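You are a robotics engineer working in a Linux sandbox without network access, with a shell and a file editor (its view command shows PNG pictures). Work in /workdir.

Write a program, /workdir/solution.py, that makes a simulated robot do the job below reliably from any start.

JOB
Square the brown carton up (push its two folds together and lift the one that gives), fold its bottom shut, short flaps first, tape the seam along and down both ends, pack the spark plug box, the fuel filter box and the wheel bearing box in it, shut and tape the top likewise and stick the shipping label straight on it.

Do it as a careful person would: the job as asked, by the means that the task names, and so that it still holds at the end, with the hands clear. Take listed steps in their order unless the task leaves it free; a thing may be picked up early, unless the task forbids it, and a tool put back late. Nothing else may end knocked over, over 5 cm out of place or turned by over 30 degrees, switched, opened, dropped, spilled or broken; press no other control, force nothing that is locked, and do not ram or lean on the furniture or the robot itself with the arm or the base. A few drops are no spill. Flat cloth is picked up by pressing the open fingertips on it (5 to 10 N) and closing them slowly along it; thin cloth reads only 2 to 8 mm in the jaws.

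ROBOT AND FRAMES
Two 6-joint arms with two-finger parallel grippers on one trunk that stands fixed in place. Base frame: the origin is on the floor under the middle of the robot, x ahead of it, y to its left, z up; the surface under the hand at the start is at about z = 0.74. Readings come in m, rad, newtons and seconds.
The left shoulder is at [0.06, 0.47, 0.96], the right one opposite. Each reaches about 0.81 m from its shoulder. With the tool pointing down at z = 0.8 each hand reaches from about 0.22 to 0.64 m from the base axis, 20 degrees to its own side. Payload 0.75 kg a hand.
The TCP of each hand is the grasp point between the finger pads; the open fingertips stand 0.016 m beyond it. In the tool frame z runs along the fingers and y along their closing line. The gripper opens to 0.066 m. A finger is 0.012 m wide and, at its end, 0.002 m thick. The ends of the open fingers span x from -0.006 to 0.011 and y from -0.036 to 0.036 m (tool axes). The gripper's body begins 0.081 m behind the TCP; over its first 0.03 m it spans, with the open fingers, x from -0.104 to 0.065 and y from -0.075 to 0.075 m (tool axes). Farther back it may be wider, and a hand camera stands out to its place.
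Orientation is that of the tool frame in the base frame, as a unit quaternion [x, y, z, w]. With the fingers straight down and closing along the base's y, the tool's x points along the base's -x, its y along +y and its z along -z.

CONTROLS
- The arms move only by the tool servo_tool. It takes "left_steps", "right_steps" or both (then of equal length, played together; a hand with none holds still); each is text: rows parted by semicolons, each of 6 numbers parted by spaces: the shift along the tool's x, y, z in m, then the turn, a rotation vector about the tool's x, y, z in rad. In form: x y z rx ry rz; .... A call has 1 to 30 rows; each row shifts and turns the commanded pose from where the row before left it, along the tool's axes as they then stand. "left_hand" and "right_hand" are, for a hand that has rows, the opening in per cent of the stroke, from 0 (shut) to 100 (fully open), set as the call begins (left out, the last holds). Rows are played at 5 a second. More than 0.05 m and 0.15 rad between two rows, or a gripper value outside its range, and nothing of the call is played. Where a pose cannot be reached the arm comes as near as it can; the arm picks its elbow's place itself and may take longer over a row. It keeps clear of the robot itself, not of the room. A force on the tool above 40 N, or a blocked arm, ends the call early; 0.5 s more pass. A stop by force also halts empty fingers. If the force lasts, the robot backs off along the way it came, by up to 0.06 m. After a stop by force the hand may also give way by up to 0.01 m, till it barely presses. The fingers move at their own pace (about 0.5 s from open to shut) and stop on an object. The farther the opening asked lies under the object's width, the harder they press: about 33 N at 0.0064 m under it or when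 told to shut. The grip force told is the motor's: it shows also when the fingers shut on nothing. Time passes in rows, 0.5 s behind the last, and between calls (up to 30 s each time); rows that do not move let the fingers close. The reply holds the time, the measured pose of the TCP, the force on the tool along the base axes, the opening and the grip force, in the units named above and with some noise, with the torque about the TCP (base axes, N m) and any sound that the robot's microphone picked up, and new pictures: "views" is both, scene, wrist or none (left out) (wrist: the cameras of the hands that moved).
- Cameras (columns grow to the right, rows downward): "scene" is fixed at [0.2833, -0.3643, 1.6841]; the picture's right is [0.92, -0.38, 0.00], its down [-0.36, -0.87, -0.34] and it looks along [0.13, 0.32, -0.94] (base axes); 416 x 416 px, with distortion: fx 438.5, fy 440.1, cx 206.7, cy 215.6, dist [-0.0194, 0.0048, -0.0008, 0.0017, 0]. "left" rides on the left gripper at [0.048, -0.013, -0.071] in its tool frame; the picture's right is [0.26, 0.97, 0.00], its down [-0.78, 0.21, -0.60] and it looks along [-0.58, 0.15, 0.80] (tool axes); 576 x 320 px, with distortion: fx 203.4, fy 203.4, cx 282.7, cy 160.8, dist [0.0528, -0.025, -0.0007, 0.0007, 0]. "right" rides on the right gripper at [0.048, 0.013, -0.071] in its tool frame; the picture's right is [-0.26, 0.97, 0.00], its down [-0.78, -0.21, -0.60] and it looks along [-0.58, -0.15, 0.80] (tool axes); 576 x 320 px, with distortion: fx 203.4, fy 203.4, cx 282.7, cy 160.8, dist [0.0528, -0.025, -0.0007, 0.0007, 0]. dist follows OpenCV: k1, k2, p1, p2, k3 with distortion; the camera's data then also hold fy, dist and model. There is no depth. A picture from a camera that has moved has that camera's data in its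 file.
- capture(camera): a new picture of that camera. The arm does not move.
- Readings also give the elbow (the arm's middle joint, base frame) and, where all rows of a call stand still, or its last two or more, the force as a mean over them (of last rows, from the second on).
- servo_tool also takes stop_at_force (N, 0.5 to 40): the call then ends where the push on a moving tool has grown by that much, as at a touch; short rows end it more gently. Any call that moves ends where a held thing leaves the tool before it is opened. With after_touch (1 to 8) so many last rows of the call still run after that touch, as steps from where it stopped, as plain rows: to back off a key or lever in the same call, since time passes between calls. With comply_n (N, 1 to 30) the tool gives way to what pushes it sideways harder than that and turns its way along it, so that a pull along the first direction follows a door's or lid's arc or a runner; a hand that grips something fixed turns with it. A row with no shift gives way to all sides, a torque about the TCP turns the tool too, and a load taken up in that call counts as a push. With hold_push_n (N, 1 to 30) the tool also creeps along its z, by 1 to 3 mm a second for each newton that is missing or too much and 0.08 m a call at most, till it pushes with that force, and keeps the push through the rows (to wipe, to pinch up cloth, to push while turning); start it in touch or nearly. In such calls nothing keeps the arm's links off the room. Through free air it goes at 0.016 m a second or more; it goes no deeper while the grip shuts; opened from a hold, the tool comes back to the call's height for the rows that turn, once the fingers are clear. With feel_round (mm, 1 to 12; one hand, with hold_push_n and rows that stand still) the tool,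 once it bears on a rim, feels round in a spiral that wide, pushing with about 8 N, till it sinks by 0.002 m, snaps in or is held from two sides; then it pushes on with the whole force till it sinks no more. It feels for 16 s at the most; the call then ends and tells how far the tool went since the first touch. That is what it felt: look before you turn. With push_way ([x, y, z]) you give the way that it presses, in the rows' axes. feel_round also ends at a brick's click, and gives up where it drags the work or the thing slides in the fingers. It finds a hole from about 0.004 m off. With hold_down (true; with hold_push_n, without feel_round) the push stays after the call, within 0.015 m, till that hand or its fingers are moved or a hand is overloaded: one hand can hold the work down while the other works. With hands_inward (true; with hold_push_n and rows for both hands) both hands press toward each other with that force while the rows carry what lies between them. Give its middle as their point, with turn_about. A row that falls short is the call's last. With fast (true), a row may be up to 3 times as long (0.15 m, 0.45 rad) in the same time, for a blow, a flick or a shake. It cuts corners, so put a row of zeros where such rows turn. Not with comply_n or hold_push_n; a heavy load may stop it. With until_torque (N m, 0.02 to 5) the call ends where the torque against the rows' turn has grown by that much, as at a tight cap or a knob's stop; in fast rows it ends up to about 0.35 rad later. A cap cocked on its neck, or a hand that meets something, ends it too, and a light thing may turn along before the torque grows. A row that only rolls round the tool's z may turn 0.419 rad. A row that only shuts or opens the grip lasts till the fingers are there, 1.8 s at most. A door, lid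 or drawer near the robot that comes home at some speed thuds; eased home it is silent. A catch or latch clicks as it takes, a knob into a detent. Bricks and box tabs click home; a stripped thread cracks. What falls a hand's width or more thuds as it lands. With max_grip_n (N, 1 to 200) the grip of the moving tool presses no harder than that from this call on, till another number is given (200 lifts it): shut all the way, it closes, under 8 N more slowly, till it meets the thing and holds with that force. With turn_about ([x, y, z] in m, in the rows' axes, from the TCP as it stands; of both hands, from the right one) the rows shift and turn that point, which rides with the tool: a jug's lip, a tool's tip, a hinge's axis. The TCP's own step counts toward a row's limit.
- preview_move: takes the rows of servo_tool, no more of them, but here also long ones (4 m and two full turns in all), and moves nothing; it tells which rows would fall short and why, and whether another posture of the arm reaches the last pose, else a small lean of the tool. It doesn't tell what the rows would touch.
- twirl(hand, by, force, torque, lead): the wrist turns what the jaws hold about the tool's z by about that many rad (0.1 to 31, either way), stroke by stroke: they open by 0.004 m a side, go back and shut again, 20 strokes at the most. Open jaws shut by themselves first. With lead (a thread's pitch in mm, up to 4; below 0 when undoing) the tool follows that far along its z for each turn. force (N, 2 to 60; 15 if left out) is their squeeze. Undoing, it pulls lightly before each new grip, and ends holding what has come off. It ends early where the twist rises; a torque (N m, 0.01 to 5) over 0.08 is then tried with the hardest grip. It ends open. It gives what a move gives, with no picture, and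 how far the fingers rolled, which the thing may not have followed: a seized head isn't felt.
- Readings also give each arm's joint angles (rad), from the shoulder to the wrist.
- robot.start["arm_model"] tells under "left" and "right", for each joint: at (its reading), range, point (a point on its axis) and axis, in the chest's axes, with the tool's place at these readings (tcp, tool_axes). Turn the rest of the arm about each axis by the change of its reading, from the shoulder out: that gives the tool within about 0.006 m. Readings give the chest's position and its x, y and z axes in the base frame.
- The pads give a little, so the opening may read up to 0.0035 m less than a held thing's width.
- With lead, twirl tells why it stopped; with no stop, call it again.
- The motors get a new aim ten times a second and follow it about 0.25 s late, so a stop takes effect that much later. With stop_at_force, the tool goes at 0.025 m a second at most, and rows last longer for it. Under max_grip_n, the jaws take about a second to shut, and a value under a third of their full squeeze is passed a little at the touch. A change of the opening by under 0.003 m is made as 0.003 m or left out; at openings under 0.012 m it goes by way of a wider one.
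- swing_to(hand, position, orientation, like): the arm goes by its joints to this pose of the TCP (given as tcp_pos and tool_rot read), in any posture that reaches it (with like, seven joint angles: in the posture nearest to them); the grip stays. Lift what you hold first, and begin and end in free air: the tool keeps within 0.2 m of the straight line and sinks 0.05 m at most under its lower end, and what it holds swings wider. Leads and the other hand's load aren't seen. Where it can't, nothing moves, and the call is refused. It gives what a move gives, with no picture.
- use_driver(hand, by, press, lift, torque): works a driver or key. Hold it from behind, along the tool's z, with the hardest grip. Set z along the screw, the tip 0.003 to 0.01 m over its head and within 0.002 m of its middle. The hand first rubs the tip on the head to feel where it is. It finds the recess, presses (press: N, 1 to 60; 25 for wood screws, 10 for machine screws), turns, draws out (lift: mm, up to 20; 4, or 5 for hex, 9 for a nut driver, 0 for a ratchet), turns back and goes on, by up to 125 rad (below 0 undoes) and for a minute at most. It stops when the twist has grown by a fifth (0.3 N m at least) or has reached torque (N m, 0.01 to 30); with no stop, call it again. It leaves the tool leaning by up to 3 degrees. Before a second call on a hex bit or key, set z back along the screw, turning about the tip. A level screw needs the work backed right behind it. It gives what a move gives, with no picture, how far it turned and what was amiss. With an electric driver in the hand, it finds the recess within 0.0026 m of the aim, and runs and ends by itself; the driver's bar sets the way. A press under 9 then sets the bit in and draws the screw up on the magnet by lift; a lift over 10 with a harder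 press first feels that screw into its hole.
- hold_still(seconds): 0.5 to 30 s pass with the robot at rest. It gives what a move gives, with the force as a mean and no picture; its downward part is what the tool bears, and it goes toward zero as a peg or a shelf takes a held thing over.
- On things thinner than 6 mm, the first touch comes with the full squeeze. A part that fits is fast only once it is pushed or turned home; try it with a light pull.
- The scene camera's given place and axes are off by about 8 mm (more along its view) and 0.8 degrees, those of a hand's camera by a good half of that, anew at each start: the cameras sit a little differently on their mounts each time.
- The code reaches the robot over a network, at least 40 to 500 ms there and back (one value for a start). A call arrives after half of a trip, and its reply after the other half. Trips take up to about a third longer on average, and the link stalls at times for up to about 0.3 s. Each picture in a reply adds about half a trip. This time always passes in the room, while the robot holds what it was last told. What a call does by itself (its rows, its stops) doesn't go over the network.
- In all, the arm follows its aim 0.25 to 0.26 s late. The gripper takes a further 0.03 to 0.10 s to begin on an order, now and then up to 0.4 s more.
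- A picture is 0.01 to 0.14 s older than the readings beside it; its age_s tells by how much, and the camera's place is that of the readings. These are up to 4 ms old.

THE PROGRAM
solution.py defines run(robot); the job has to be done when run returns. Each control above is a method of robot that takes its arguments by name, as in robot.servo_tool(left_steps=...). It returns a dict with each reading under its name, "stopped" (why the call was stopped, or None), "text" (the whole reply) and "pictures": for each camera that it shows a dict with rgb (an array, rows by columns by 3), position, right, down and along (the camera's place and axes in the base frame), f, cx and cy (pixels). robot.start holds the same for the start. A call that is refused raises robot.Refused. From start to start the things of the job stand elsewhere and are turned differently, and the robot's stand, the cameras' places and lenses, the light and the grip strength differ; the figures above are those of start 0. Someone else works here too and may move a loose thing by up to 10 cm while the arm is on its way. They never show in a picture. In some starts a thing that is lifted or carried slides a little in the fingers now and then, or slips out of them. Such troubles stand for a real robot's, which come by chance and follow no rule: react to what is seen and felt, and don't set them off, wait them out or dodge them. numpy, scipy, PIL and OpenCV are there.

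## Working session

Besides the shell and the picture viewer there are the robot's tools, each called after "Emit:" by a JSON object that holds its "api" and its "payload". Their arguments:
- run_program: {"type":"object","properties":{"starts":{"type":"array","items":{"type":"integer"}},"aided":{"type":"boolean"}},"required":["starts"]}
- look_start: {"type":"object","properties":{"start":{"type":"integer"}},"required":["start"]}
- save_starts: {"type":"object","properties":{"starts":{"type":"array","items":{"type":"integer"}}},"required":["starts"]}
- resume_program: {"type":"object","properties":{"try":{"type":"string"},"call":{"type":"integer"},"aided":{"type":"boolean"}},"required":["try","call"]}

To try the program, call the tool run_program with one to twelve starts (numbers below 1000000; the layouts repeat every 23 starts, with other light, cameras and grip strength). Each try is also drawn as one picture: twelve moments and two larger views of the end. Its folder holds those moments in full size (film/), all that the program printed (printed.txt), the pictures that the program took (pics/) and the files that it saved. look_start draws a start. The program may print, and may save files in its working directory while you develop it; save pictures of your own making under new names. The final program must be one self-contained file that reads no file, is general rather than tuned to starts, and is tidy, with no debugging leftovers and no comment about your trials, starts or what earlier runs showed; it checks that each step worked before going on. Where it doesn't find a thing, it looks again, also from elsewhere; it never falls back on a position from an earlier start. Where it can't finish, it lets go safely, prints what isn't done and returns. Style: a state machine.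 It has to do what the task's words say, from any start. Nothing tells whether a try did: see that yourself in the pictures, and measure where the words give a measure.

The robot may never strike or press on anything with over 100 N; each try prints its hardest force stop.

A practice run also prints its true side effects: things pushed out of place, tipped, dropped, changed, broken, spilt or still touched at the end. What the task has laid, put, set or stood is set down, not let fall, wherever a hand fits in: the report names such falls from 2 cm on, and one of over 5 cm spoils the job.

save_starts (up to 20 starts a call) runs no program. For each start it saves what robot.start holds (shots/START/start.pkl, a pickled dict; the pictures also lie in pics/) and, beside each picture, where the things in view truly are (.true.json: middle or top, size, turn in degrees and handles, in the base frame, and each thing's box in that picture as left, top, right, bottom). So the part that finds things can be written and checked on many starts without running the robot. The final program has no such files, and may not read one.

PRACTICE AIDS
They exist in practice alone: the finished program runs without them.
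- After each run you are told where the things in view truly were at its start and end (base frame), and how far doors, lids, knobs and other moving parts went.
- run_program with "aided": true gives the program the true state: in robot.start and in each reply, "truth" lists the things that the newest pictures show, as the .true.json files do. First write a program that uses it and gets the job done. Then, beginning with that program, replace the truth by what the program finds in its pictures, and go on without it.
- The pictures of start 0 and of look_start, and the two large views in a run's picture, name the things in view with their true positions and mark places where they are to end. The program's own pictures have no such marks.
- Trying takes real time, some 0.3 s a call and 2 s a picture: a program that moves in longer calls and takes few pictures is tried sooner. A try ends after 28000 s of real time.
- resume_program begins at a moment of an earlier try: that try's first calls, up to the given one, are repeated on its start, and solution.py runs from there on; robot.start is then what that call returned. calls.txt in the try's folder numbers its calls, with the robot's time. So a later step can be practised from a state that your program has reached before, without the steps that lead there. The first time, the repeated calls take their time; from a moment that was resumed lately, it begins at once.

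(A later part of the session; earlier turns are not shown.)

```bash
cd /workdir && ls && cat src/p1_core.py
```

```text
dev
kin0.py
pics
runs
shots
solution.py
src
start0
tab.py
v
import math

import cv2
import numpy as np
from scipy import ndimage
from scipy.optimize import least_squares
from scipy.spatial.transform import Rotation

DEG = math.pi / 180
X, Y, Z = np.eye(3)
DOWN = np.diag([-1.0, 1.0, -1.0])
TABLE = 0.74
BOARD_TOP = TABLE + 0.006
TIP = 0.016                      # fingertips beyond the TCP
STROKE = 0.066


class Trouble(Exception):
    """A step did not work out."""


# ---------------------------------------------------------------- geometry

def vec(*a):
    return np.array(a, float)


def unit(v):
    v = np.asarray(v, float)
    return v / np.linalg.norm(v)


def wrap(a, period=2 * math.pi):
    return (a + period / 2) % period - period / 2


def turn(v):
    """Rotation matrix of a rotation vector."""
    return cv2.Rodrigues(np.asarray(v, float).copy())[0]


def rotvec(R):
    return Rotation.from_matrix(R).as_rotvec()


def rx(a):
    c, s = math.cos(a), math.sin(a)
    return np.array([[1, 0, 0], [0, c, -s], [0, s, c]])


def ry(a):
    c, s = math.cos(a), math.sin(a)
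    return np.array([[c, 0, s], [0, 1, 0], [-s, 0, c]])


def rz(a):
    c, s = math.cos(a), math.sin(a)
    return np.array([[c, -s, 0], [s, c, 0], [0, 0, 1]])


def aim(z, x):
    """Rotation whose z is given and whose x lies as near to the given one as it can."""
    z = unit(z)
    x = unit(x - z * (z @ x))
    return np.column_stack([x, np.cross(z, x), z])


class Pose:
    def __init__(self, p=(0, 0, 0), R=None):
        self.p = np.array(p, float)
        self.R = np.eye(3) if R is None else np.array(R, float)

    def __matmul__(self, other):
        if isinstance(other, Pose):
            return Pose(self.p + self.R @ other.p, self.R @ other.R)
        return np.asarray(other, float) @ self.R.T + self.p

    def inv(self):
        return Pose(-self.R.T @ self.p, self.R.T)

    def shifted(self, d):
        return Pose(self.p + d, self.R)

    def back(self, d):
        return self.shifted(-d * self.R[:, 2])

    def toward(self, other, t):
        return Pose(self.p + t * (other.p - self.p), self.R @ turn(t * rotvec(self.R.T @ other.R)))

    def gap(self, other):
        return np.linalg.norm(other.p - self.p), np.linalg.norm(rotvec(self.R.T @ other.R))

    @property
    def yaw(self):
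        return math.atan2(self.R[1, 0], self.R[0, 0])


def nudge(v):
    return Pose(v[:3], turn(v[3:6]))


def flat(x, y, yaw, z=0.0):
    return Pose((x, y, z), rz(yaw))


def tip_at(p, R):
    """Pose of the TCP that puts the middle of the fingertips at p."""
    return Pose(p, R).back(TIP)


class Block:
    """An upright box standing on the table, given by its footprint and height."""

    def __init__(self, place, length, width, height):
        self.frame = Pose((*place.p[:2], TABLE + height / 2), place.R)
        self.half = vec(length, width, height) / 2

    def distance(self, points):
        out = abs(self.frame.inv() @ points) - self.half
        return np.linalg.norm(np.maximum(out, 0), axis=-1) + np.minimum(out.max(-1), 0)


def lattice(low, high, step=0.02):
    axes = [np.linspace(a, b, math.ceil((b - a) / step) + 1) for a, b in zip(low, high)]
    return np.stack(np.meshgrid(*axes, indexing="ij"), -1).reshape(-1, 3)


def finger_points(width):
    """Points on the edges of both fingers, in the tool frame."""
    return np.array([(x, side * (width / 2 + y), TIP - 0.071 * t)
                     for t in np.linspace(0, 1, 8) for side in (1, -1)
                     for x in (-0.002 - 0.022 * t, 0.010 + 0.02 * t) for y in (0, 0.002 + 0.025 * t)])


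HAND_BODY = np.vstack([lattice((-0.03, -0.075, -0.105), (0.03, 0.075, -0.075)),
                       lattice((0.04, -0.027, -0.09), (0.064, 0.027, -0.066)),
                       lattice((-0.11, -0.022, -0.14), (-0.06, 0.022, -0.09)),
                       lattice((-0.033, -0.033, -0.23), (0.033, 0.033, -0.105), 0.033)])


# ---------------------------------------------------------------- arms

class Arm:
    """Kinematics of one arm, with the errors that the survey finds in its readings."""

    LIMITS = np.array([[-3.054, 3.054], [-1.815, 1.2217], [0.2, 3.106],
                       [-3.054, 3.054], [-1.83, 2.199], [-3.054, 3.054]])
    UPPER, FORE, HAND = vec(0.0596, 0, 0.3), 0.3, 0.1998
    SOFTNESS = vec(0.38, 0.205, 0.17, 0.68, 0.3, 3.5) * DEG        # per N m
    push = np.zeros(3)                                             # force that the fingertips are to exert

    def __init__(self, name):
        self.name = name
        self.side = 1 if name == "left" else -1
        self.shoulder = vec(0.06, 0.47 * self.side, 0.96)
        self.errors = np.zeros(18)        # joint zeros, place of the base, seat of the camera
        self.q = self.goal = self.sent = None
        self.width = STROKE
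        self.drift = np.zeros(6)          # what the model of sag and friction misses
        self.slack = np.zeros(6)          # side of its friction that each joint rests on
        self.anchored = False

    def chain(self, q):
        """Nominal tool pose, and a point and the direction of each joint's axis."""
        s = -self.side
        R0 = rz(s * q[0])
        R1 = R0 @ ry(q[1])
        R2 = R1 @ ry(q[2])
        R3 = R2 @ rz(s * q[3])
        R4 = R3 @ ry(q[4])
        elbow = self.shoulder + R1 @ self.UPPER
        wrist = elbow + R2[:, 2] * self.FORE
        tool = Pose(wrist + R4[:, 2] * self.HAND, R4 @ rz(s * q[5]))
        points = np.array([self.shoulder, self.shoulder, elbow, wrist, wrist, wrist])
        axes = np.array([s * Z, R0[:, 1], R0[:, 1], s * R2[:, 2], R3[:, 1], s * R4[:, 2]])
        return tool, points, axes

    def base(self, errors):
        R = turn(errors[9:12])
        return Pose(self.shoulder + errors[6:9] - R @ self.shoulder, R)

    def fk(self, q, errors=None):
        errors = self.errors if errors is None else errors
        return self.base(errors) @ self.chain(q + errors[:6])[0]

    @property
    def wrist(self):
        """The way that the wrist is bent: 1 or -1."""
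        return 1 if self.goal is None or self.goal[4] > 0 else -1

    def ik(self, pose, wrist=None):
        """Joint readings that put the tool at the pose, or None."""
        q = self.solve(self.base(self.errors).inv() @ pose, wrist or self.wrist)
        return None if q is None else q - self.errors[:6]

    def solve(self, pose, wrist):
        s = -self.side
        w = pose.p - pose.R[:, 2] * self.HAND - self.shoulder
        upper, crook = np.linalg.norm(self.UPPER), math.atan2(self.UPPER[0], self.UPPER[2])
        c = (w @ w - upper ** 2 - self.FORE ** 2) / (2 * upper * self.FORE)
        if abs(c) > 1:
            return None
        bend, swing = math.acos(c), math.atan2(w[1], w[0])
        lean = (math.atan2(math.hypot(w[0], w[1]), w[2]) - crook
                - math.atan2(self.FORE * math.sin(bend), upper + self.FORE * c))
        M = (rz(swing) @ ry(lean + bend + crook)).T @ pose.R
        return vec(s * swing, lean, bend + crook, s * math.atan2(wrist * M[1, 2], wrist * M[0, 2]),
                   wrist * math.acos(min(1.0, max(-1.0, M[2, 2]))), s * math.atan2(wrist * M[2, 1], -wrist * M[2, 0]))

    def room(self, pose, wrist=None):
        """Angle left before the nearest joint stop or a straight wrist; below 0 if the pose is out of reach."""
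        q = self.ik(pose, wrist)
        if q is None:
            return -1.0
        return min(abs(q[4]) - 0.12, *(q - self.LIMITS[:, 0]), *(self.LIMITS[:, 1] - q))

    def give(self, q):
        """Sag and friction band of each joint, in rad."""
        tool, points, axes = self.chain(q)
        elbow, wrist = points[2], points[3]
        load = np.zeros(6)
        for mass, centre, borne in ((0.8, 0.3 * self.shoulder + 0.7 * elbow, 2),
                                    (0.73, 0.38 * elbow + 0.62 * wrist, 3),
                                    (0.72, wrist + tool.R @ vec(-0.01, 0, 0.069), 6)):
            moments = np.cross(centre - points[:borne], -9.81 * mass * Z)
            load[:borne] += (moments * axes[:borne]).sum(1)
        sag = vec(0, 0.205, 0.103, 0.8, 0.7, 0) * DEG * load
        sag -= self.SOFTNESS * (np.cross(tool @ (TIP * Z) - points, self.push) * axes).sum(1)
        return sag, vec(0.18, 0.68 + 0.07 * abs(load[1]), 0.5, 0.17, 0.3, 0.27) * DEG

    def command(self, q):
        """Nominal pose to ask for, so that the joints come to rest at q."""
        self.slack = np.clip(self.slack + (q - self.goal) / (0.25 * DEG), -1, 1)
        self.goal = q
        sag, band = self.give(q)
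        return self.chain(q - sag + band * self.slack + self.drift)[0]

    @property
    def pose(self):
        return self.fk(self.q)

    @property
    def target(self):
        return self.fk(self.goal)


# ---------------------------------------------------------------- cameras

class View:
    """One picture with the pose of its camera."""

    def __init__(self, picture, arm=None):
        self.rgb = np.asarray(picture["rgb"])
        self.focal = vec(picture["f"], picture.get("fy", picture["f"]))
        self.centre = vec(picture["cx"], picture["cy"])
        self.dist = np.asarray(picture.get("dist", np.zeros(5)), float)
        u, _, v = np.linalg.svd(np.column_stack([picture[k] for k in ("right", "down", "along")]))
        self.told = self.pose = Pose(picture["position"], u @ v)
        self.arm = arm
        if arm is not None:
            self.q, self.width = arm.q.copy(), arm.width
            self.seat = arm.chain(self.q)[0].inv() @ self.told

    def placed(self, errors):
        if self.arm is None:
            return self.told @ nudge(errors)
        return self.arm.fk(self.q, errors) @ self.seat @ nudge(errors[12:])

    def project(self, points):
        """Pixels of the points; those behind or far beside the camera land outside the picture."""
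        local = (np.asarray(points, float).reshape(-1, 3) - self.pose.p) @ self.pose.R
        x, y = (local[:, :2] / np.maximum(local[:, 2:], 1e-4)).T
        r2 = np.minimum(x * x + y * y, 3.0)
        k1, k2, p1, p2, k3 = self.dist
        gain = 1 + r2 * (k1 + r2 * (k2 + r2 * k3))
        uv = np.column_stack([x * gain + 2 * p1 * x * y + p2 * (r2 + 2 * x * x),
                              y * gain + 2 * p2 * x * y + p1 * (r2 + 2 * y * y)])
        uv[local[:, 2] < 0.005] = -1e4
        return np.clip(uv * self.focal + self.centre, -1e4, 1e4)

    def sights(self, uv):
        """Unit rays through the pixels, in the camera's frame."""
        K = np.array([[self.focal[0], 0, self.centre[0]], [0, self.focal[1], self.centre[1]], [0, 0, 1]])
        n = cv2.undistortPoints(np.asarray(uv, float).reshape(-1, 1, 2), K, self.dist).reshape(-1, 2)
        rays = np.column_stack([n, np.ones(len(n))])
        return rays / np.linalg.norm(rays, axis=1, keepdims=True)

    def on_level(self, uv, z):
        rays = self.sights(uv) @ self.pose.R.T
        return self.pose.p + rays * ((z - self.pose.p[2]) / rays[:, 2:])

    def sample(self, image, points, shape):
        uv = self.project(points).reshape(*shape, 2).astype(np.float32)
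        return cv2.remap(image, uv[..., 0], uv[..., 1], cv2.INTER_LINEAR)


# ---------------------------------------------------------------- motion

class Body:
    """Moves the arms along paths of true tool poses and takes pictures."""

    ROW = 0.2

    def __init__(self, robot):
        self.robot = robot
        self.left, self.right = Arm("left"), Arm("right")
        self.arms = {"left": self.left, "right": self.right}
        self.scene_errors = np.zeros(6)
        self.read(robot.start)
        for arm in self.arms.values():
            self.reset(arm)

    def read(self, reply):
        for name, arm in self.arms.items():
            if name + "_tcp_pos" not in reply:
                continue
            arm.width = float(reply[name + "_grip_width"])
            arm.force = np.array(reply[name + "_ft_force"], float)
            q = np.delete(np.array(reply[name + "_joint angles"], float), 2)
            arm.q = q
        return reply

    def call(self, control, **arguments):
        try:
            return self.read(getattr(self.robot, control)(**arguments))
        except self.robot.Refused as refusal:
            raise Trouble(f"{control} was refused: {refusal}")

    @staticmethod
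    def reset(arm):
        arm.goal, arm.sent = arm.q.copy(), arm.chain(arm.q)[0]
        arm.drift, arm.slack, arm.push, arm.anchored = np.zeros(6), np.zeros(6), np.zeros(3), False

    def look(self, camera):
        picture = self.call("capture", camera=camera)
        picture = picture["pictures"][camera] if "pictures" in picture else picture
        view = View(picture, self.arms.get(camera))
        view.pose = view.placed(self.scene_errors if view.arm is None else view.arm.errors)
        return view

    def swing(self, arm, q):
        """Goes by the joints, in free air. This also fixes where the commanded pose is."""
        arm.goal = arm.q.copy()
        asked = arm.command(q)
        try:
            reply = self.call("swing_to", hand=arm.name, position=asked.p.tolist(),
                              orientation=Rotation.from_matrix(asked.R).as_quat().tolist(),
                              like=np.insert(q, 2, 0.0).tolist())
        except Trouble:
            self.reset(arm)
            raise
        arm.sent, arm.anchored = asked, True
        self.check(reply, [arm])

    def check(self, reply, arms):
        if reply.get("stopped"):
            for arm in arms:
                self.reset(arm)
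            raise Trouble(f"the move was stopped: {reply['stopped']}")

    def play(self, joints, push=None, **options):
        """Plays rows of joint readings; joints maps each moving arm to its rows, push to its force at their end."""
        count = len(next(iter(joints.values())))
        ramps = {arm: np.linspace(arm.push, force, count + 1)[1:] for arm, force in (push or {}).items()}
        joints = {**{arm: [arm.goal] * count for arm in ramps}, **joints}
        rows = {arm: [] for arm in joints}
        for n, stations in enumerate(zip(*joints.values())):
            steps = {}
            for arm, q in zip(joints, stations):
                if arm in ramps:
                    arm.push = ramps[arm][n]
                asked = arm.command(q)
                steps[arm], arm.sent = arm.sent.inv() @ asked, asked
            gaps = np.array([Pose().gap(step) for step in steps.values()])
            parts = max(1, math.ceil((gaps / (0.049, 0.148)).max()))
            for arm, step in steps.items():
                spin = rotvec(step.R) / parts
                rows[arm] += [np.r_[turn(-i * spin) @ step.p / parts, spin] for i in range(parts)]
        for first in range(0, len(next(iter(rows.values()))), 30):
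            texts = {arm.name + "_steps": "; ".join(" ".join(f"{v:.6f}" for v in row) for row in part[first:first + 30])
                     for arm, part in rows.items()}
            self.check(self.call("servo_tool", views="none", **texts, **options), joints)

    def move(self, paths, speed=0.12, spin=0.5, **options):
        """Follows straight lines through the poses; paths maps each moving arm to as many of them."""
        paths = {arm: [path] if isinstance(path, Pose) else list(path) for arm, path in paths.items()}
        joints = {arm: [] for arm in paths}
        last = {arm: arm.target for arm in paths}
        for goals in zip(*paths.values()):
            gaps = [last[arm].gap(goal) for arm, goal in zip(paths, goals)]
            count = max(1, *(math.ceil(max(d / speed, a / spin) / self.ROW - 1e-6) for d, a in gaps))
            for arm, goal in zip(paths, goals):
                for i in range(1, count + 1):
                    pose = last[arm].toward(goal, i / count)
                    q = arm.ik(pose)
                    if arm.room(pose) < 0 or abs(q - (joints[arm] or [arm.goal])[-1]).max() > 1.0:
                        raise Trouble(f"the {arm.name} arm cannot follow a path near {pose.p.round(3)}")
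                    joints[arm].append(q)
                last[arm] = goal
        self.play(joints, **options)

    def sweep(self, goals, speed=0.2, spin=0.65):
        """Goes straight through joint space; goals maps each moving arm to its joint readings."""
        shares = np.linspace(0, 1, 21)
        count = 1
        for arm, q in goals.items():
            poses = [arm.fk(arm.goal + t * (q - arm.goal)) for t in shares]
            far, turned = np.max([a.gap(b) for a, b in zip(poses, poses[1:])], axis=0) * 20
            count = max(count, math.ceil(max(far / speed, turned / spin, abs(q - arm.goal).max() / 1.2) / self.ROW))
        self.play({arm: list(np.linspace(arm.goal, q, count + 1)[1:]) for arm, q in goals.items()})

    def settle(self, *arms, within=0.0015, tries=3):
        """Takes up what sag and friction have left, in free air."""
        for _ in range(tries):
            off = [arm for arm in arms if arm.pose.gap(arm.target)[0] > within]
            if not off:
                return
            for arm in off:
                miss = arm.goal - arm.q
                far = abs(miss) > 0.12 * DEG
                onward = far & (np.sign(miss) * arm.slack > 0.5)
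                arm.drift += np.where(onward, miss, 0.0)
                arm.slack = np.where(far, np.sign(miss), arm.slack)
            self.play({arm: [arm.goal] for arm in off})

    def press(self, push, rows=4):
        """Changes the force that the fingertips exert where they are."""
        self.play({arm: [arm.goal] * rows for arm in push}, push)

    def grip(self, arm, width, force=200):
        """Sets the opening and waits for the fingers."""
        self.play({arm: [arm.goal] * 3}, max_grip_n=force,
                  **{arm.name + "_hand": float(np.clip(100 * width / STROKE, 0, 100))})
```

```bash
cd /workdir && cat src/p2_survey.py && cat dev/harness.py dev/load.py dev/use.sh dev/lg.sh && ls dev
```

```text
# ---------------------------------------------------------------- colours and edges

def ratios(view):
    """Brightness, and log ratios of red to green and green to blue, for each pixel."""
    if not hasattr(view, "ratios"):
        r, g, b = np.moveaxis(cv2.GaussianBlur(view.rgb.astype(np.float32), (0, 0), 1.0) + 4, 2, 0)
        view.ratios = g - 4, np.log(r / g), np.log(g / b)
    return view.ratios


def table_mask(view):
    light, rg, gb = ratios(view)
    return (rg < -0.07) & (gb > -0.1) & (gb < 0.35) & (light > 35)


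def tan_mask(view):
    light, rg, gb = ratios(view)
    return (rg > 0.07) & (rg < 0.45) & (gb > 0.15) & (gb < 0.8) & (light > 45)


def pick(image, uv):
    return ndimage.map_coordinates(image, [uv[:, 1], uv[:, 0]], order=1, output=np.float32)


def ridge_points(image, least):
    """Sub-pixel places where the image rises most steeply, and the way it rises there."""
    gx, gy = (cv2.GaussianBlur(cv2.Sobel(image, cv2.CV_32F, i, 1 - i) / 8, (0, 0), 0.7) for i in (1, 0))
    slope = np.hypot(gx, gy)
    v, u = np.nonzero(slope > least)
    uv, peak = np.column_stack([u, v]).astype(float), slope[v, u]
    way = np.column_stack([gx[v, u], gy[v, u]]) / peak[:, None]
    before, after = pick(slope, uv - way), pick(slope, uv + way)
    keep = (peak > before) & (peak >= after)
    uv += way * (0.5 * (before - after) / np.minimum(before - 2 * peak + after, -1e-9))[:, None]
    return uv[keep], way[keep]


def tan_edges(view):
    """Rays to the border between card or wood and the table, and its inward normals."""
    r, g, _ = np.moveaxis(cv2.GaussianBlur(view.rgb.astype(np.float32), (0, 0), 1.0), 2, 0)
    uv, way = ridge_points((r - g) / cv2.GaussianBlur(r + g + 8, (0, 0), 3), 0.018)
    keep = ((pick(tan_mask(view).astype(np.float32), uv + 3.5 * way) > 0.9)
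            & (pick(table_mask(view).astype(np.float32), uv - 3.5 * way) > 0.9))
    if not keep.any():
        return np.zeros((0, 3)), np.zeros((0, 2))
    return view.sights(uv[keep][::3]), way[keep][::3]


# ---------------------------------------------------------------- survey

class Slab:
    """A flat tan thing on the table: the flat carton or a board.

    Each stretch of its outline is given as: outward normal, from and to along the side, and the
    distance out and height of its upper and of its lower edge.
    """

    def __init__(self, size, stretches, near, reach, yaws):
        self.size, self.near, self.reach, self.yaws = size, near, reach, yaws
        self.normals = np.array([s[0] for s in stretches])
        self.figures = np.array([s[1:] for s in stretches])
        self.place = None

    def sides(self, place, eye):
        """Both ends and the outward normal of each stretch, as seen from the eye."""
        frame = flat(*place, TABLE)
        eye = frame.inv() @ eye
        first, last, out1, z1, out2, z2 = self.figures.T
        out = self.normals @ eye
        upper = (out1 - out) / (eye[2] - z1) > (out2 - out) / (eye[2] - z2)
        middle = self.normals * np.where(upper, out1, out2)[:, None] + np.where(upper, z1, z2)[:, None] * Z
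        along = abs(self.normals[:, [1, 0, 2]])
        return (frame @ (middle + along * first[:, None]), frame @ (middle + along * last[:, None]),
                self.normals @ frame.R.T)


def board(size, near):
    a, b = size[0] / 2, size[1] / 2
    stretches = [(n, -along, along, out, 0.006, out, 0.0005) for n, out, along in
                 ((X, a, b), (-X, a, b), (Y, b, a), (-Y, b, a))]
    return Slab(size, stretches, near, 0.16, (-90, 90))


def flat_carton():
    stretches = [(Y, -0.045, 0.045, 0.185, 0.006, 0.185, 0.0005), (-Y, -0.045, 0.045, 0.185, 0.012, 0.185, 0.005)]
    for n in (X, -X):
        flap = sorted(n[0] * vec(0.055, 0.12))
        stretches += [(n, 0.04, 0.18, 0.1225, 0.009, 0.1258, 0.002), (n, -0.03, 0.03, 0.1258, 0.012, 0.1258, 0.0005),
                      (n, -0.18, -0.04, 0.1258, 0.012, 0.1225, 0.003),
                      (Y, *flap, 0.182, 0.006, 0.182, 0.0005), (-Y, *flap, 0.182, 0.012, 0.182, 0.005)]
    return Slab((0.252, 0.366), stretches, (0.45, 0.02), 0.16, (-45, 46))


class Plan:
    """A level grid of points over the table."""

    def __init__(self, low, high, step):
        self.step = step
        self.xs, self.ys = (np.arange(a, b, step) for a, b in zip(low, high))
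        self.x, self.y = np.meshgrid(self.xs, self.ys, indexing="ij")

    def warp(self, view, image, z):
        points = np.stack([self.x, self.y, np.full_like(self.x, z)], -1)
        return view.sample(image.astype(np.float32), points, self.x.shape)

    def box_kernel(self, size, yaw, rim):
        """Masks of a turned rectangle and of a rim round it."""
        n = int((math.hypot(*size) / 2 + rim) / self.step) + 1
        x, y = np.meshgrid(*[np.arange(-n, n + 1) * self.step] * 2, indexing="ij")
        c, s = math.cos(yaw), math.sin(yaw)
        out = np.maximum(abs(c * x + s * y) - size[0] / 2, abs(c * y - s * x) - size[1] / 2)
        return (out <= 0).astype(np.float32), ((out > 0) & (out < rim)).astype(np.float32), out

    def best(self, score, allowed):
        i = np.unravel_index(np.argmax(np.where(allowed, score, -np.inf)), score.shape)
        return score[i], self.x[i], self.y[i]


def correlate(image, kernel):
    return cv2.filter2D(image, -1, kernel, borderType=cv2.BORDER_CONSTANT)


def guess_slabs(views, slabs):
    """Rough places of the slabs, from a plan of tan and table votes."""
    plan = Plan((0.1, -0.7), (0.9, 0.7), 0.005)
    tan = sum(plan.warp(v, tan_mask(v), BOARD_TOP) for v in views)
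    table = sum(plan.warp(v, table_mask(v), BOARD_TOP) for v in views)
    bare, wood = table / (tan + table + 0.5), tan / (tan + table + 0.5)
    for slab in slabs:
        allowed = np.hypot(plan.x - slab.near[0], plan.y - slab.near[1]) < slab.reach
        found = []
        for yaw in np.arange(*slab.yaws, 3) * DEG:
            inside, rim, out = plan.box_kernel(slab.size, yaw, 0.02)
            border = inside * (out > -0.02)
            score = (correlate(bare, rim / rim.sum() - inside / inside.sum() - border / border.sum())
                     + correlate(wood, border / border.sum()))
            found.append((*plan.best(score, allowed), yaw))
        score, *slab.place = max(found)
        if score < 0.5:
            raise Trouble("the flat carton and the two boards were not all seen")
        local = flat(*slab.place).inv() @ np.stack([plan.x, plan.y, 0 * plan.x], -1)
        taken = (abs(local[..., :2]) < vec(*slab.size) / 2).all(-1)
        bare[taken], wood[taken] = 0.5, 0.0


def outlines(slabs, places, eye):
    return [np.vstack(part) for part in zip(*(s.sides(p, eye) for s, p in zip(slabs, places)))]


def side_planes(start, end, eye):
    normals = np.cross(start - eye, end - eye)
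    return normals / np.linalg.norm(normals, axis=1, keepdims=True)


def match_sides(pose, rays, inward, sides, gate):
    """For each edge ray the side that it belongs to, or -1."""
    start, end, outward = sides
    planes = side_planes(start, end, pose.p)
    planes *= -np.sign((planes * outward).sum(1))[:, None]
    rays = rays @ pose.R.T
    hits = pose.p + rays * ((BOARD_TOP - pose.p[2]) / np.minimum(rays[:, 2:], -1e-3))
    along = ((hits[:, None] - start) * (end - start)).sum(2) / ((end - start) ** 2).sum(1)
    facing = (planes @ pose.R)[:, :2]
    facing /= np.linalg.norm(facing, axis=1, keepdims=True)
    miss = abs(rays @ planes.T)
    miss[(abs(along - 0.5) > 0.5 + 0.3 * gate / np.linalg.norm(end - start, axis=1))
         | (inward @ facing.T < 0.9)] = np.inf
    return np.where(miss.min(1) < gate, miss.argmin(1), -1)


def calibrate(body, views, slabs):
    """Fits the errors of both arms and all cameras, and the slabs' places, to the edges in the views."""
    arm_spread = np.r_[0.02, 0.01, 0.012, 0.05, 0.04, 0.025, [0.005] * 3, 0.006, 0.01, 0.002, [0.005] * 3, [0.006] * 3]
    spread = np.r_[arm_spread, arm_spread, 0.005, 0.005, 0.012, [0.009] * 3, [1.0] * 3 * len(slabs)]
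    spans = {body.left: slice(0, 18), body.right: slice(18, 36), None: slice(36, 42)}
    prior = np.r_[np.zeros(42), np.ravel([s.place for s in slabs])]
    edges = [tan_edges(v) for v in views]

    def misses(x, view, rays, which):
        pose = view.placed(x[spans[view.arm]])
        start, end, _ = outlines(slabs, x[42:].reshape(-1, 3), view.told.p)
        return ((rays @ pose.R.T) * side_planes(start, end, pose.p)[which]).sum(1) * view.focal[0]

    x = prior.copy()
    for gate in (30, 24, 18, 13, 9, 6, 4, 3, 2.5, 2.5):
        H, g = np.diag(spread ** -2), (x - prior) / spread ** 2
        shares = []
        for view, (rays, inward) in zip(views, edges):
            view.pose = view.placed(x[spans[view.arm]])
            sides = outlines(slabs, x[42:].reshape(-1, 3), view.pose.p)
            which = match_sides(view.pose, rays, inward, sides, gate / view.focal[0])
            shares.append(((which >= 0).sum(), len(which)))
            rays, which = rays[which >= 0], which[which >= 0]
            r = misses(x, view, rays, which)
            columns = np.r_[np.arange(42)[spans[view.arm]], 42:len(x)]
            J = np.column_stack([misses(x + 1e-5 * np.eye(len(x))[c], view, rays, which) - r for c in columns]) / 1e-5
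            weight = 0.15 / (1 + (3 * r / gate) ** 2) / (gate / 2.5) ** 2
            H[np.ix_(columns, columns)] += J.T @ (J * weight[:, None])
            g[columns] += J.T @ (weight * r)
        x -= np.linalg.solve(H, g)
    for arm in body.arms.values():
        arm.errors = x[spans[arm]].copy()
    body.scene_errors = x[36:42].copy()
    for view in views:
        view.pose = view.placed(x[spans[view.arm]])
    for slab, place in zip(slabs, x[42:].reshape(-1, 3)):
        slab.place = place
    return np.array(shares)


def make_slabs():
    return [flat_carton(), board((0.35, 0.16), (0.48, 0.35)), board((0.35, 0.22), (0.45, -0.32))]


REST = vec(-0.25, -0.55, 2.1, 0.0, 1.45, -0.25)
SURVEY = np.array([[-0.1, -0.62, 2.72, 0.88, 0.62, -2.67], [0.47, 0.66, 1.12, -0.36, 1.72, -2.66],
                   [0.8, 0.15, 1.86, -0.09, 1.02, -2.01], [1.45, -0.12, 2.28, -1.48, 1.39, -1.31],
                   [0.53, 0.13, 2.0, -0.58, 0.57, -0.91], [0.7, -0.14, 2.55, 1.94, 0.48, -0.6],
                   [0.56, 0.3, 1.58, 0.39, 1.71, -0.1], [0.95, -0.11, 2.12, 0.13, 0.63, 0.89],
                   [0.18, 0.18, 1.89, 1.17, 1.17, 1.93], [0.54, 0.56, 1.17, 0.04, 1.48, 2.02]])


def survey(body):
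    """Looks at the table from many sides, calibrates, and returns the slabs and the views."""
    arms = (body.left, body.right)
    for arm in arms:
        body.swing(arm, REST)
    views = [body.look("scene")]
    for q in SURVEY:
        body.sweep({arm: q for arm in arms})
        body.call("hold_still", seconds=0.5)
        views += [body.look(arm.name) for arm in arms]
    body.sweep({arm: REST for arm in arms})
    slabs = make_slabs()
    for _ in range(2):
        guess_slabs(views, slabs)
        shares = calibrate(body, views, slabs)
    return slabs, views, shares
from load import *
import traceback
class Proxy:
    def __init__(s,robot,n=0):
        s._r=robot; s.start=robot.start; s.Refused=robot.Refused; s.n=n; s.truth={}; s.t0=time.time(); s.clock=0; s.body=None; s.take(robot.start,'start',{})
    def take(s,r,name,kw):
        s.fresh={t['name']:t for t in r.get('truth') or []}; s.truth.update(s.fresh); s.clock=r.get('clock',s.clock); s.last=r
        e={k:v for k,v in r.items() if k!='pictures'}; e.update(call=name,kw=kw,n=s.n,wall=time.time()-s.t0,pics={})
        if s.body: e['arms']={h:dict(goal=a.goal.copy(),errors=a.errors.copy(),sent=a.sent.p.copy(),sentR=a.sent.R.copy(),push=a.push.copy()) for h,a in s.body.arms.items()}; e['scene_errors']=s.body.scene_errors
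        for c,p in (r.get('pictures') or {}).items():
            e['pics'][c]={k:v for k,v in p.items() if k!='rgb'}; fn='p%04d_%s.png'%(s.n,c); e['pics'][c]['file']=fn
            cv2.imwrite(fn,p['rgb'][...,::-1])
        with open('log.pkl','ab') as f: pickle.dump(e,f)
        for line in r.get('text','').split('\n'):
            if not line.startswith(('clock','left','right','chest','pictures','truth','taken')) and line.strip(): say('  #%d %s'%(s.n,line[:200]))
        return r
    def __getattr__(s,name):
        def f(**kw):
            r=getattr(s._r,name)(**kw); s.n+=1; return s.take(r,name,kw)
        return f
_log=[]
def say(*a):
    if not _log: _log.append(open('log.txt','w'))
    print(*a,file=_log[0],flush=True)
class NS: pass
def begin(robot,ck=None):
    if ck is None:
        px=Proxy(robot); body=Body(px); st=NS()
    else:
        body,st,n=pickle.load(open('/workdir/runs/'+ck+'.pkl','rb')); px=Proxy(robot,n); body.robot=px; body.read(robot.start)
    px.body=body; return body,st
def mark(body,st,name):
    px=body.robot; body.robot=None
    pickle.dump((body,st,px.n),open(name+'.pkl','wb')); body.robot=px; say('MARK',name,'call',px.n,'t',px.clock,'wall %.0f'%(time.time()-px.t0))
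def rep(body,tag=''):
    px=body.robot; out=[]
    for a in body.arms.values():
        out.append('%s e%s F%s w%.0f'%(a.name[0],np.round((a.pose.p-a.target.p)*1000).astype(int).tolist(),np.round(a.force).astype(int).tolist(),a.width*1000))
    T=px.fresh; c=''
    for n,t in sorted(T.items()):
        if 'now' in t: w=n.split(); c+=' %s%s:%.0f'%(w[2][0].upper(),w[3][0],t['now'])
    if 'brown carton' in T: t=T['brown carton']; c+=' C%s y%.0f t%s'%(t['centre'],t['yaw'],t['tilt'])
    say('%d %s'%(px.n,tag),*out,'|',c)
def snap(body,tag='',*cams):
    V=[body.look(c) for c in cams or ['scene']]; rep(body,tag); return V
def guarded(f):
    def run(robot):
        try: f(robot)
        except Exception: say(traceback.format_exc()[-900:])
    return run
def peek(b,arm,eye,tgt,low=0.80,keep=None,pitch=-0.3,go=True):
    """put the arm's camera at eye, looking at tgt (a little above the fingers)"""
    if not hasattr(arm,'seat'): arm.seat=b.look(arm.name).seat
    pts=np.vstack([HAND_BODY,finger_points(arm.width)]); best=[]
    for roll in np.arange(0,360,15)*DEG:
        T=Pose(eye,aim(vec(*tgt)-vec(*eye),vec(1,0.01,0.013))@rz(roll)@rx(pitch))@arm.seat.inv(); P=T@pts
        if P[:,2].min()>low and arm.room(T)>0.1 and (keep is None or keep(P)): best.append((abs(arm.ik(T)-arm.goal).max(),roll,T))
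    if not best: say('no peek',eye); return None
    T=min(best,key=lambda x:x[0])[2]
    if go: b.sweep({arm:arm.ik(T)}); b.call('hold_still',seconds=0.5); return b.look(arm.name)
    return T
import glob,pickle,json,time,os,sys
for _f in sorted(glob.glob('/workdir/src/p*.py')): exec(compile(open(_f).read(),_f,'exec'))
np.set_printoptions(precision=4,suppress=True,linewidth=170)
def readlog(d):
    out=[]
    with open(d+'/log.pkl','rb') as f:
        while True:
            try: e=pickle.load(f); out.append({**(out[-1] if out else {}),**e})
            except EOFError: return out
class Fake:
    class Refused(Exception): pass
    def __init__(s,start): s.start=start
def logviews(d,body=None):
    L=readlog(d); body=body or Body(Fake(L[0])); V=[]
    for e in L:
        body.read(e)
        if 'arms' in e:
            for h,a in e['arms'].items(): body.arms[h].errors=a['errors']
            body.scene_errors=e['scene_errors']
        for c,p in e['pics'].items():
            v=View({**p,'rgb':cv2.imread(d+'/'+p['file'])[...,::-1].copy()},body.arms.get(c)); v.file=p['file']; v.e=e
            v.pose=v.placed(body.scene_errors if v.arm is None else v.arm.errors); V.append(v)
    return body,V
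#!/bin/bash
printf "import sys; sys.path.insert(0,'/workdir/dev')\n" > /workdir/solution.py; cat /workdir/dev/$1.py >> /workdir/solution.py; date
#!/bin/bash
# show the log of the newest run (or $1)
d=${1:-$(ls -d /workdir/runs/* | tail -1)}; cut -c1-${2:-190} $d/log.txt | sed 's/ [BFLR][bt]:-\?0\b//g'
__pycache__
base.py
bot.py
cam.py
design.py
e1.py
e10.py
e11.py
e12.py
e2.py
e3.py
e4.py
e5.py
e6.py
e7.py
e8.py
e9.py
fit1.py
fric.py
harness.py
lg.sh
load.py
mont.py
ortho.py
pnp.py
s1.py
show.py
t1.py
t2.py
t3.py
truth0.py
use.sh
world.py
```

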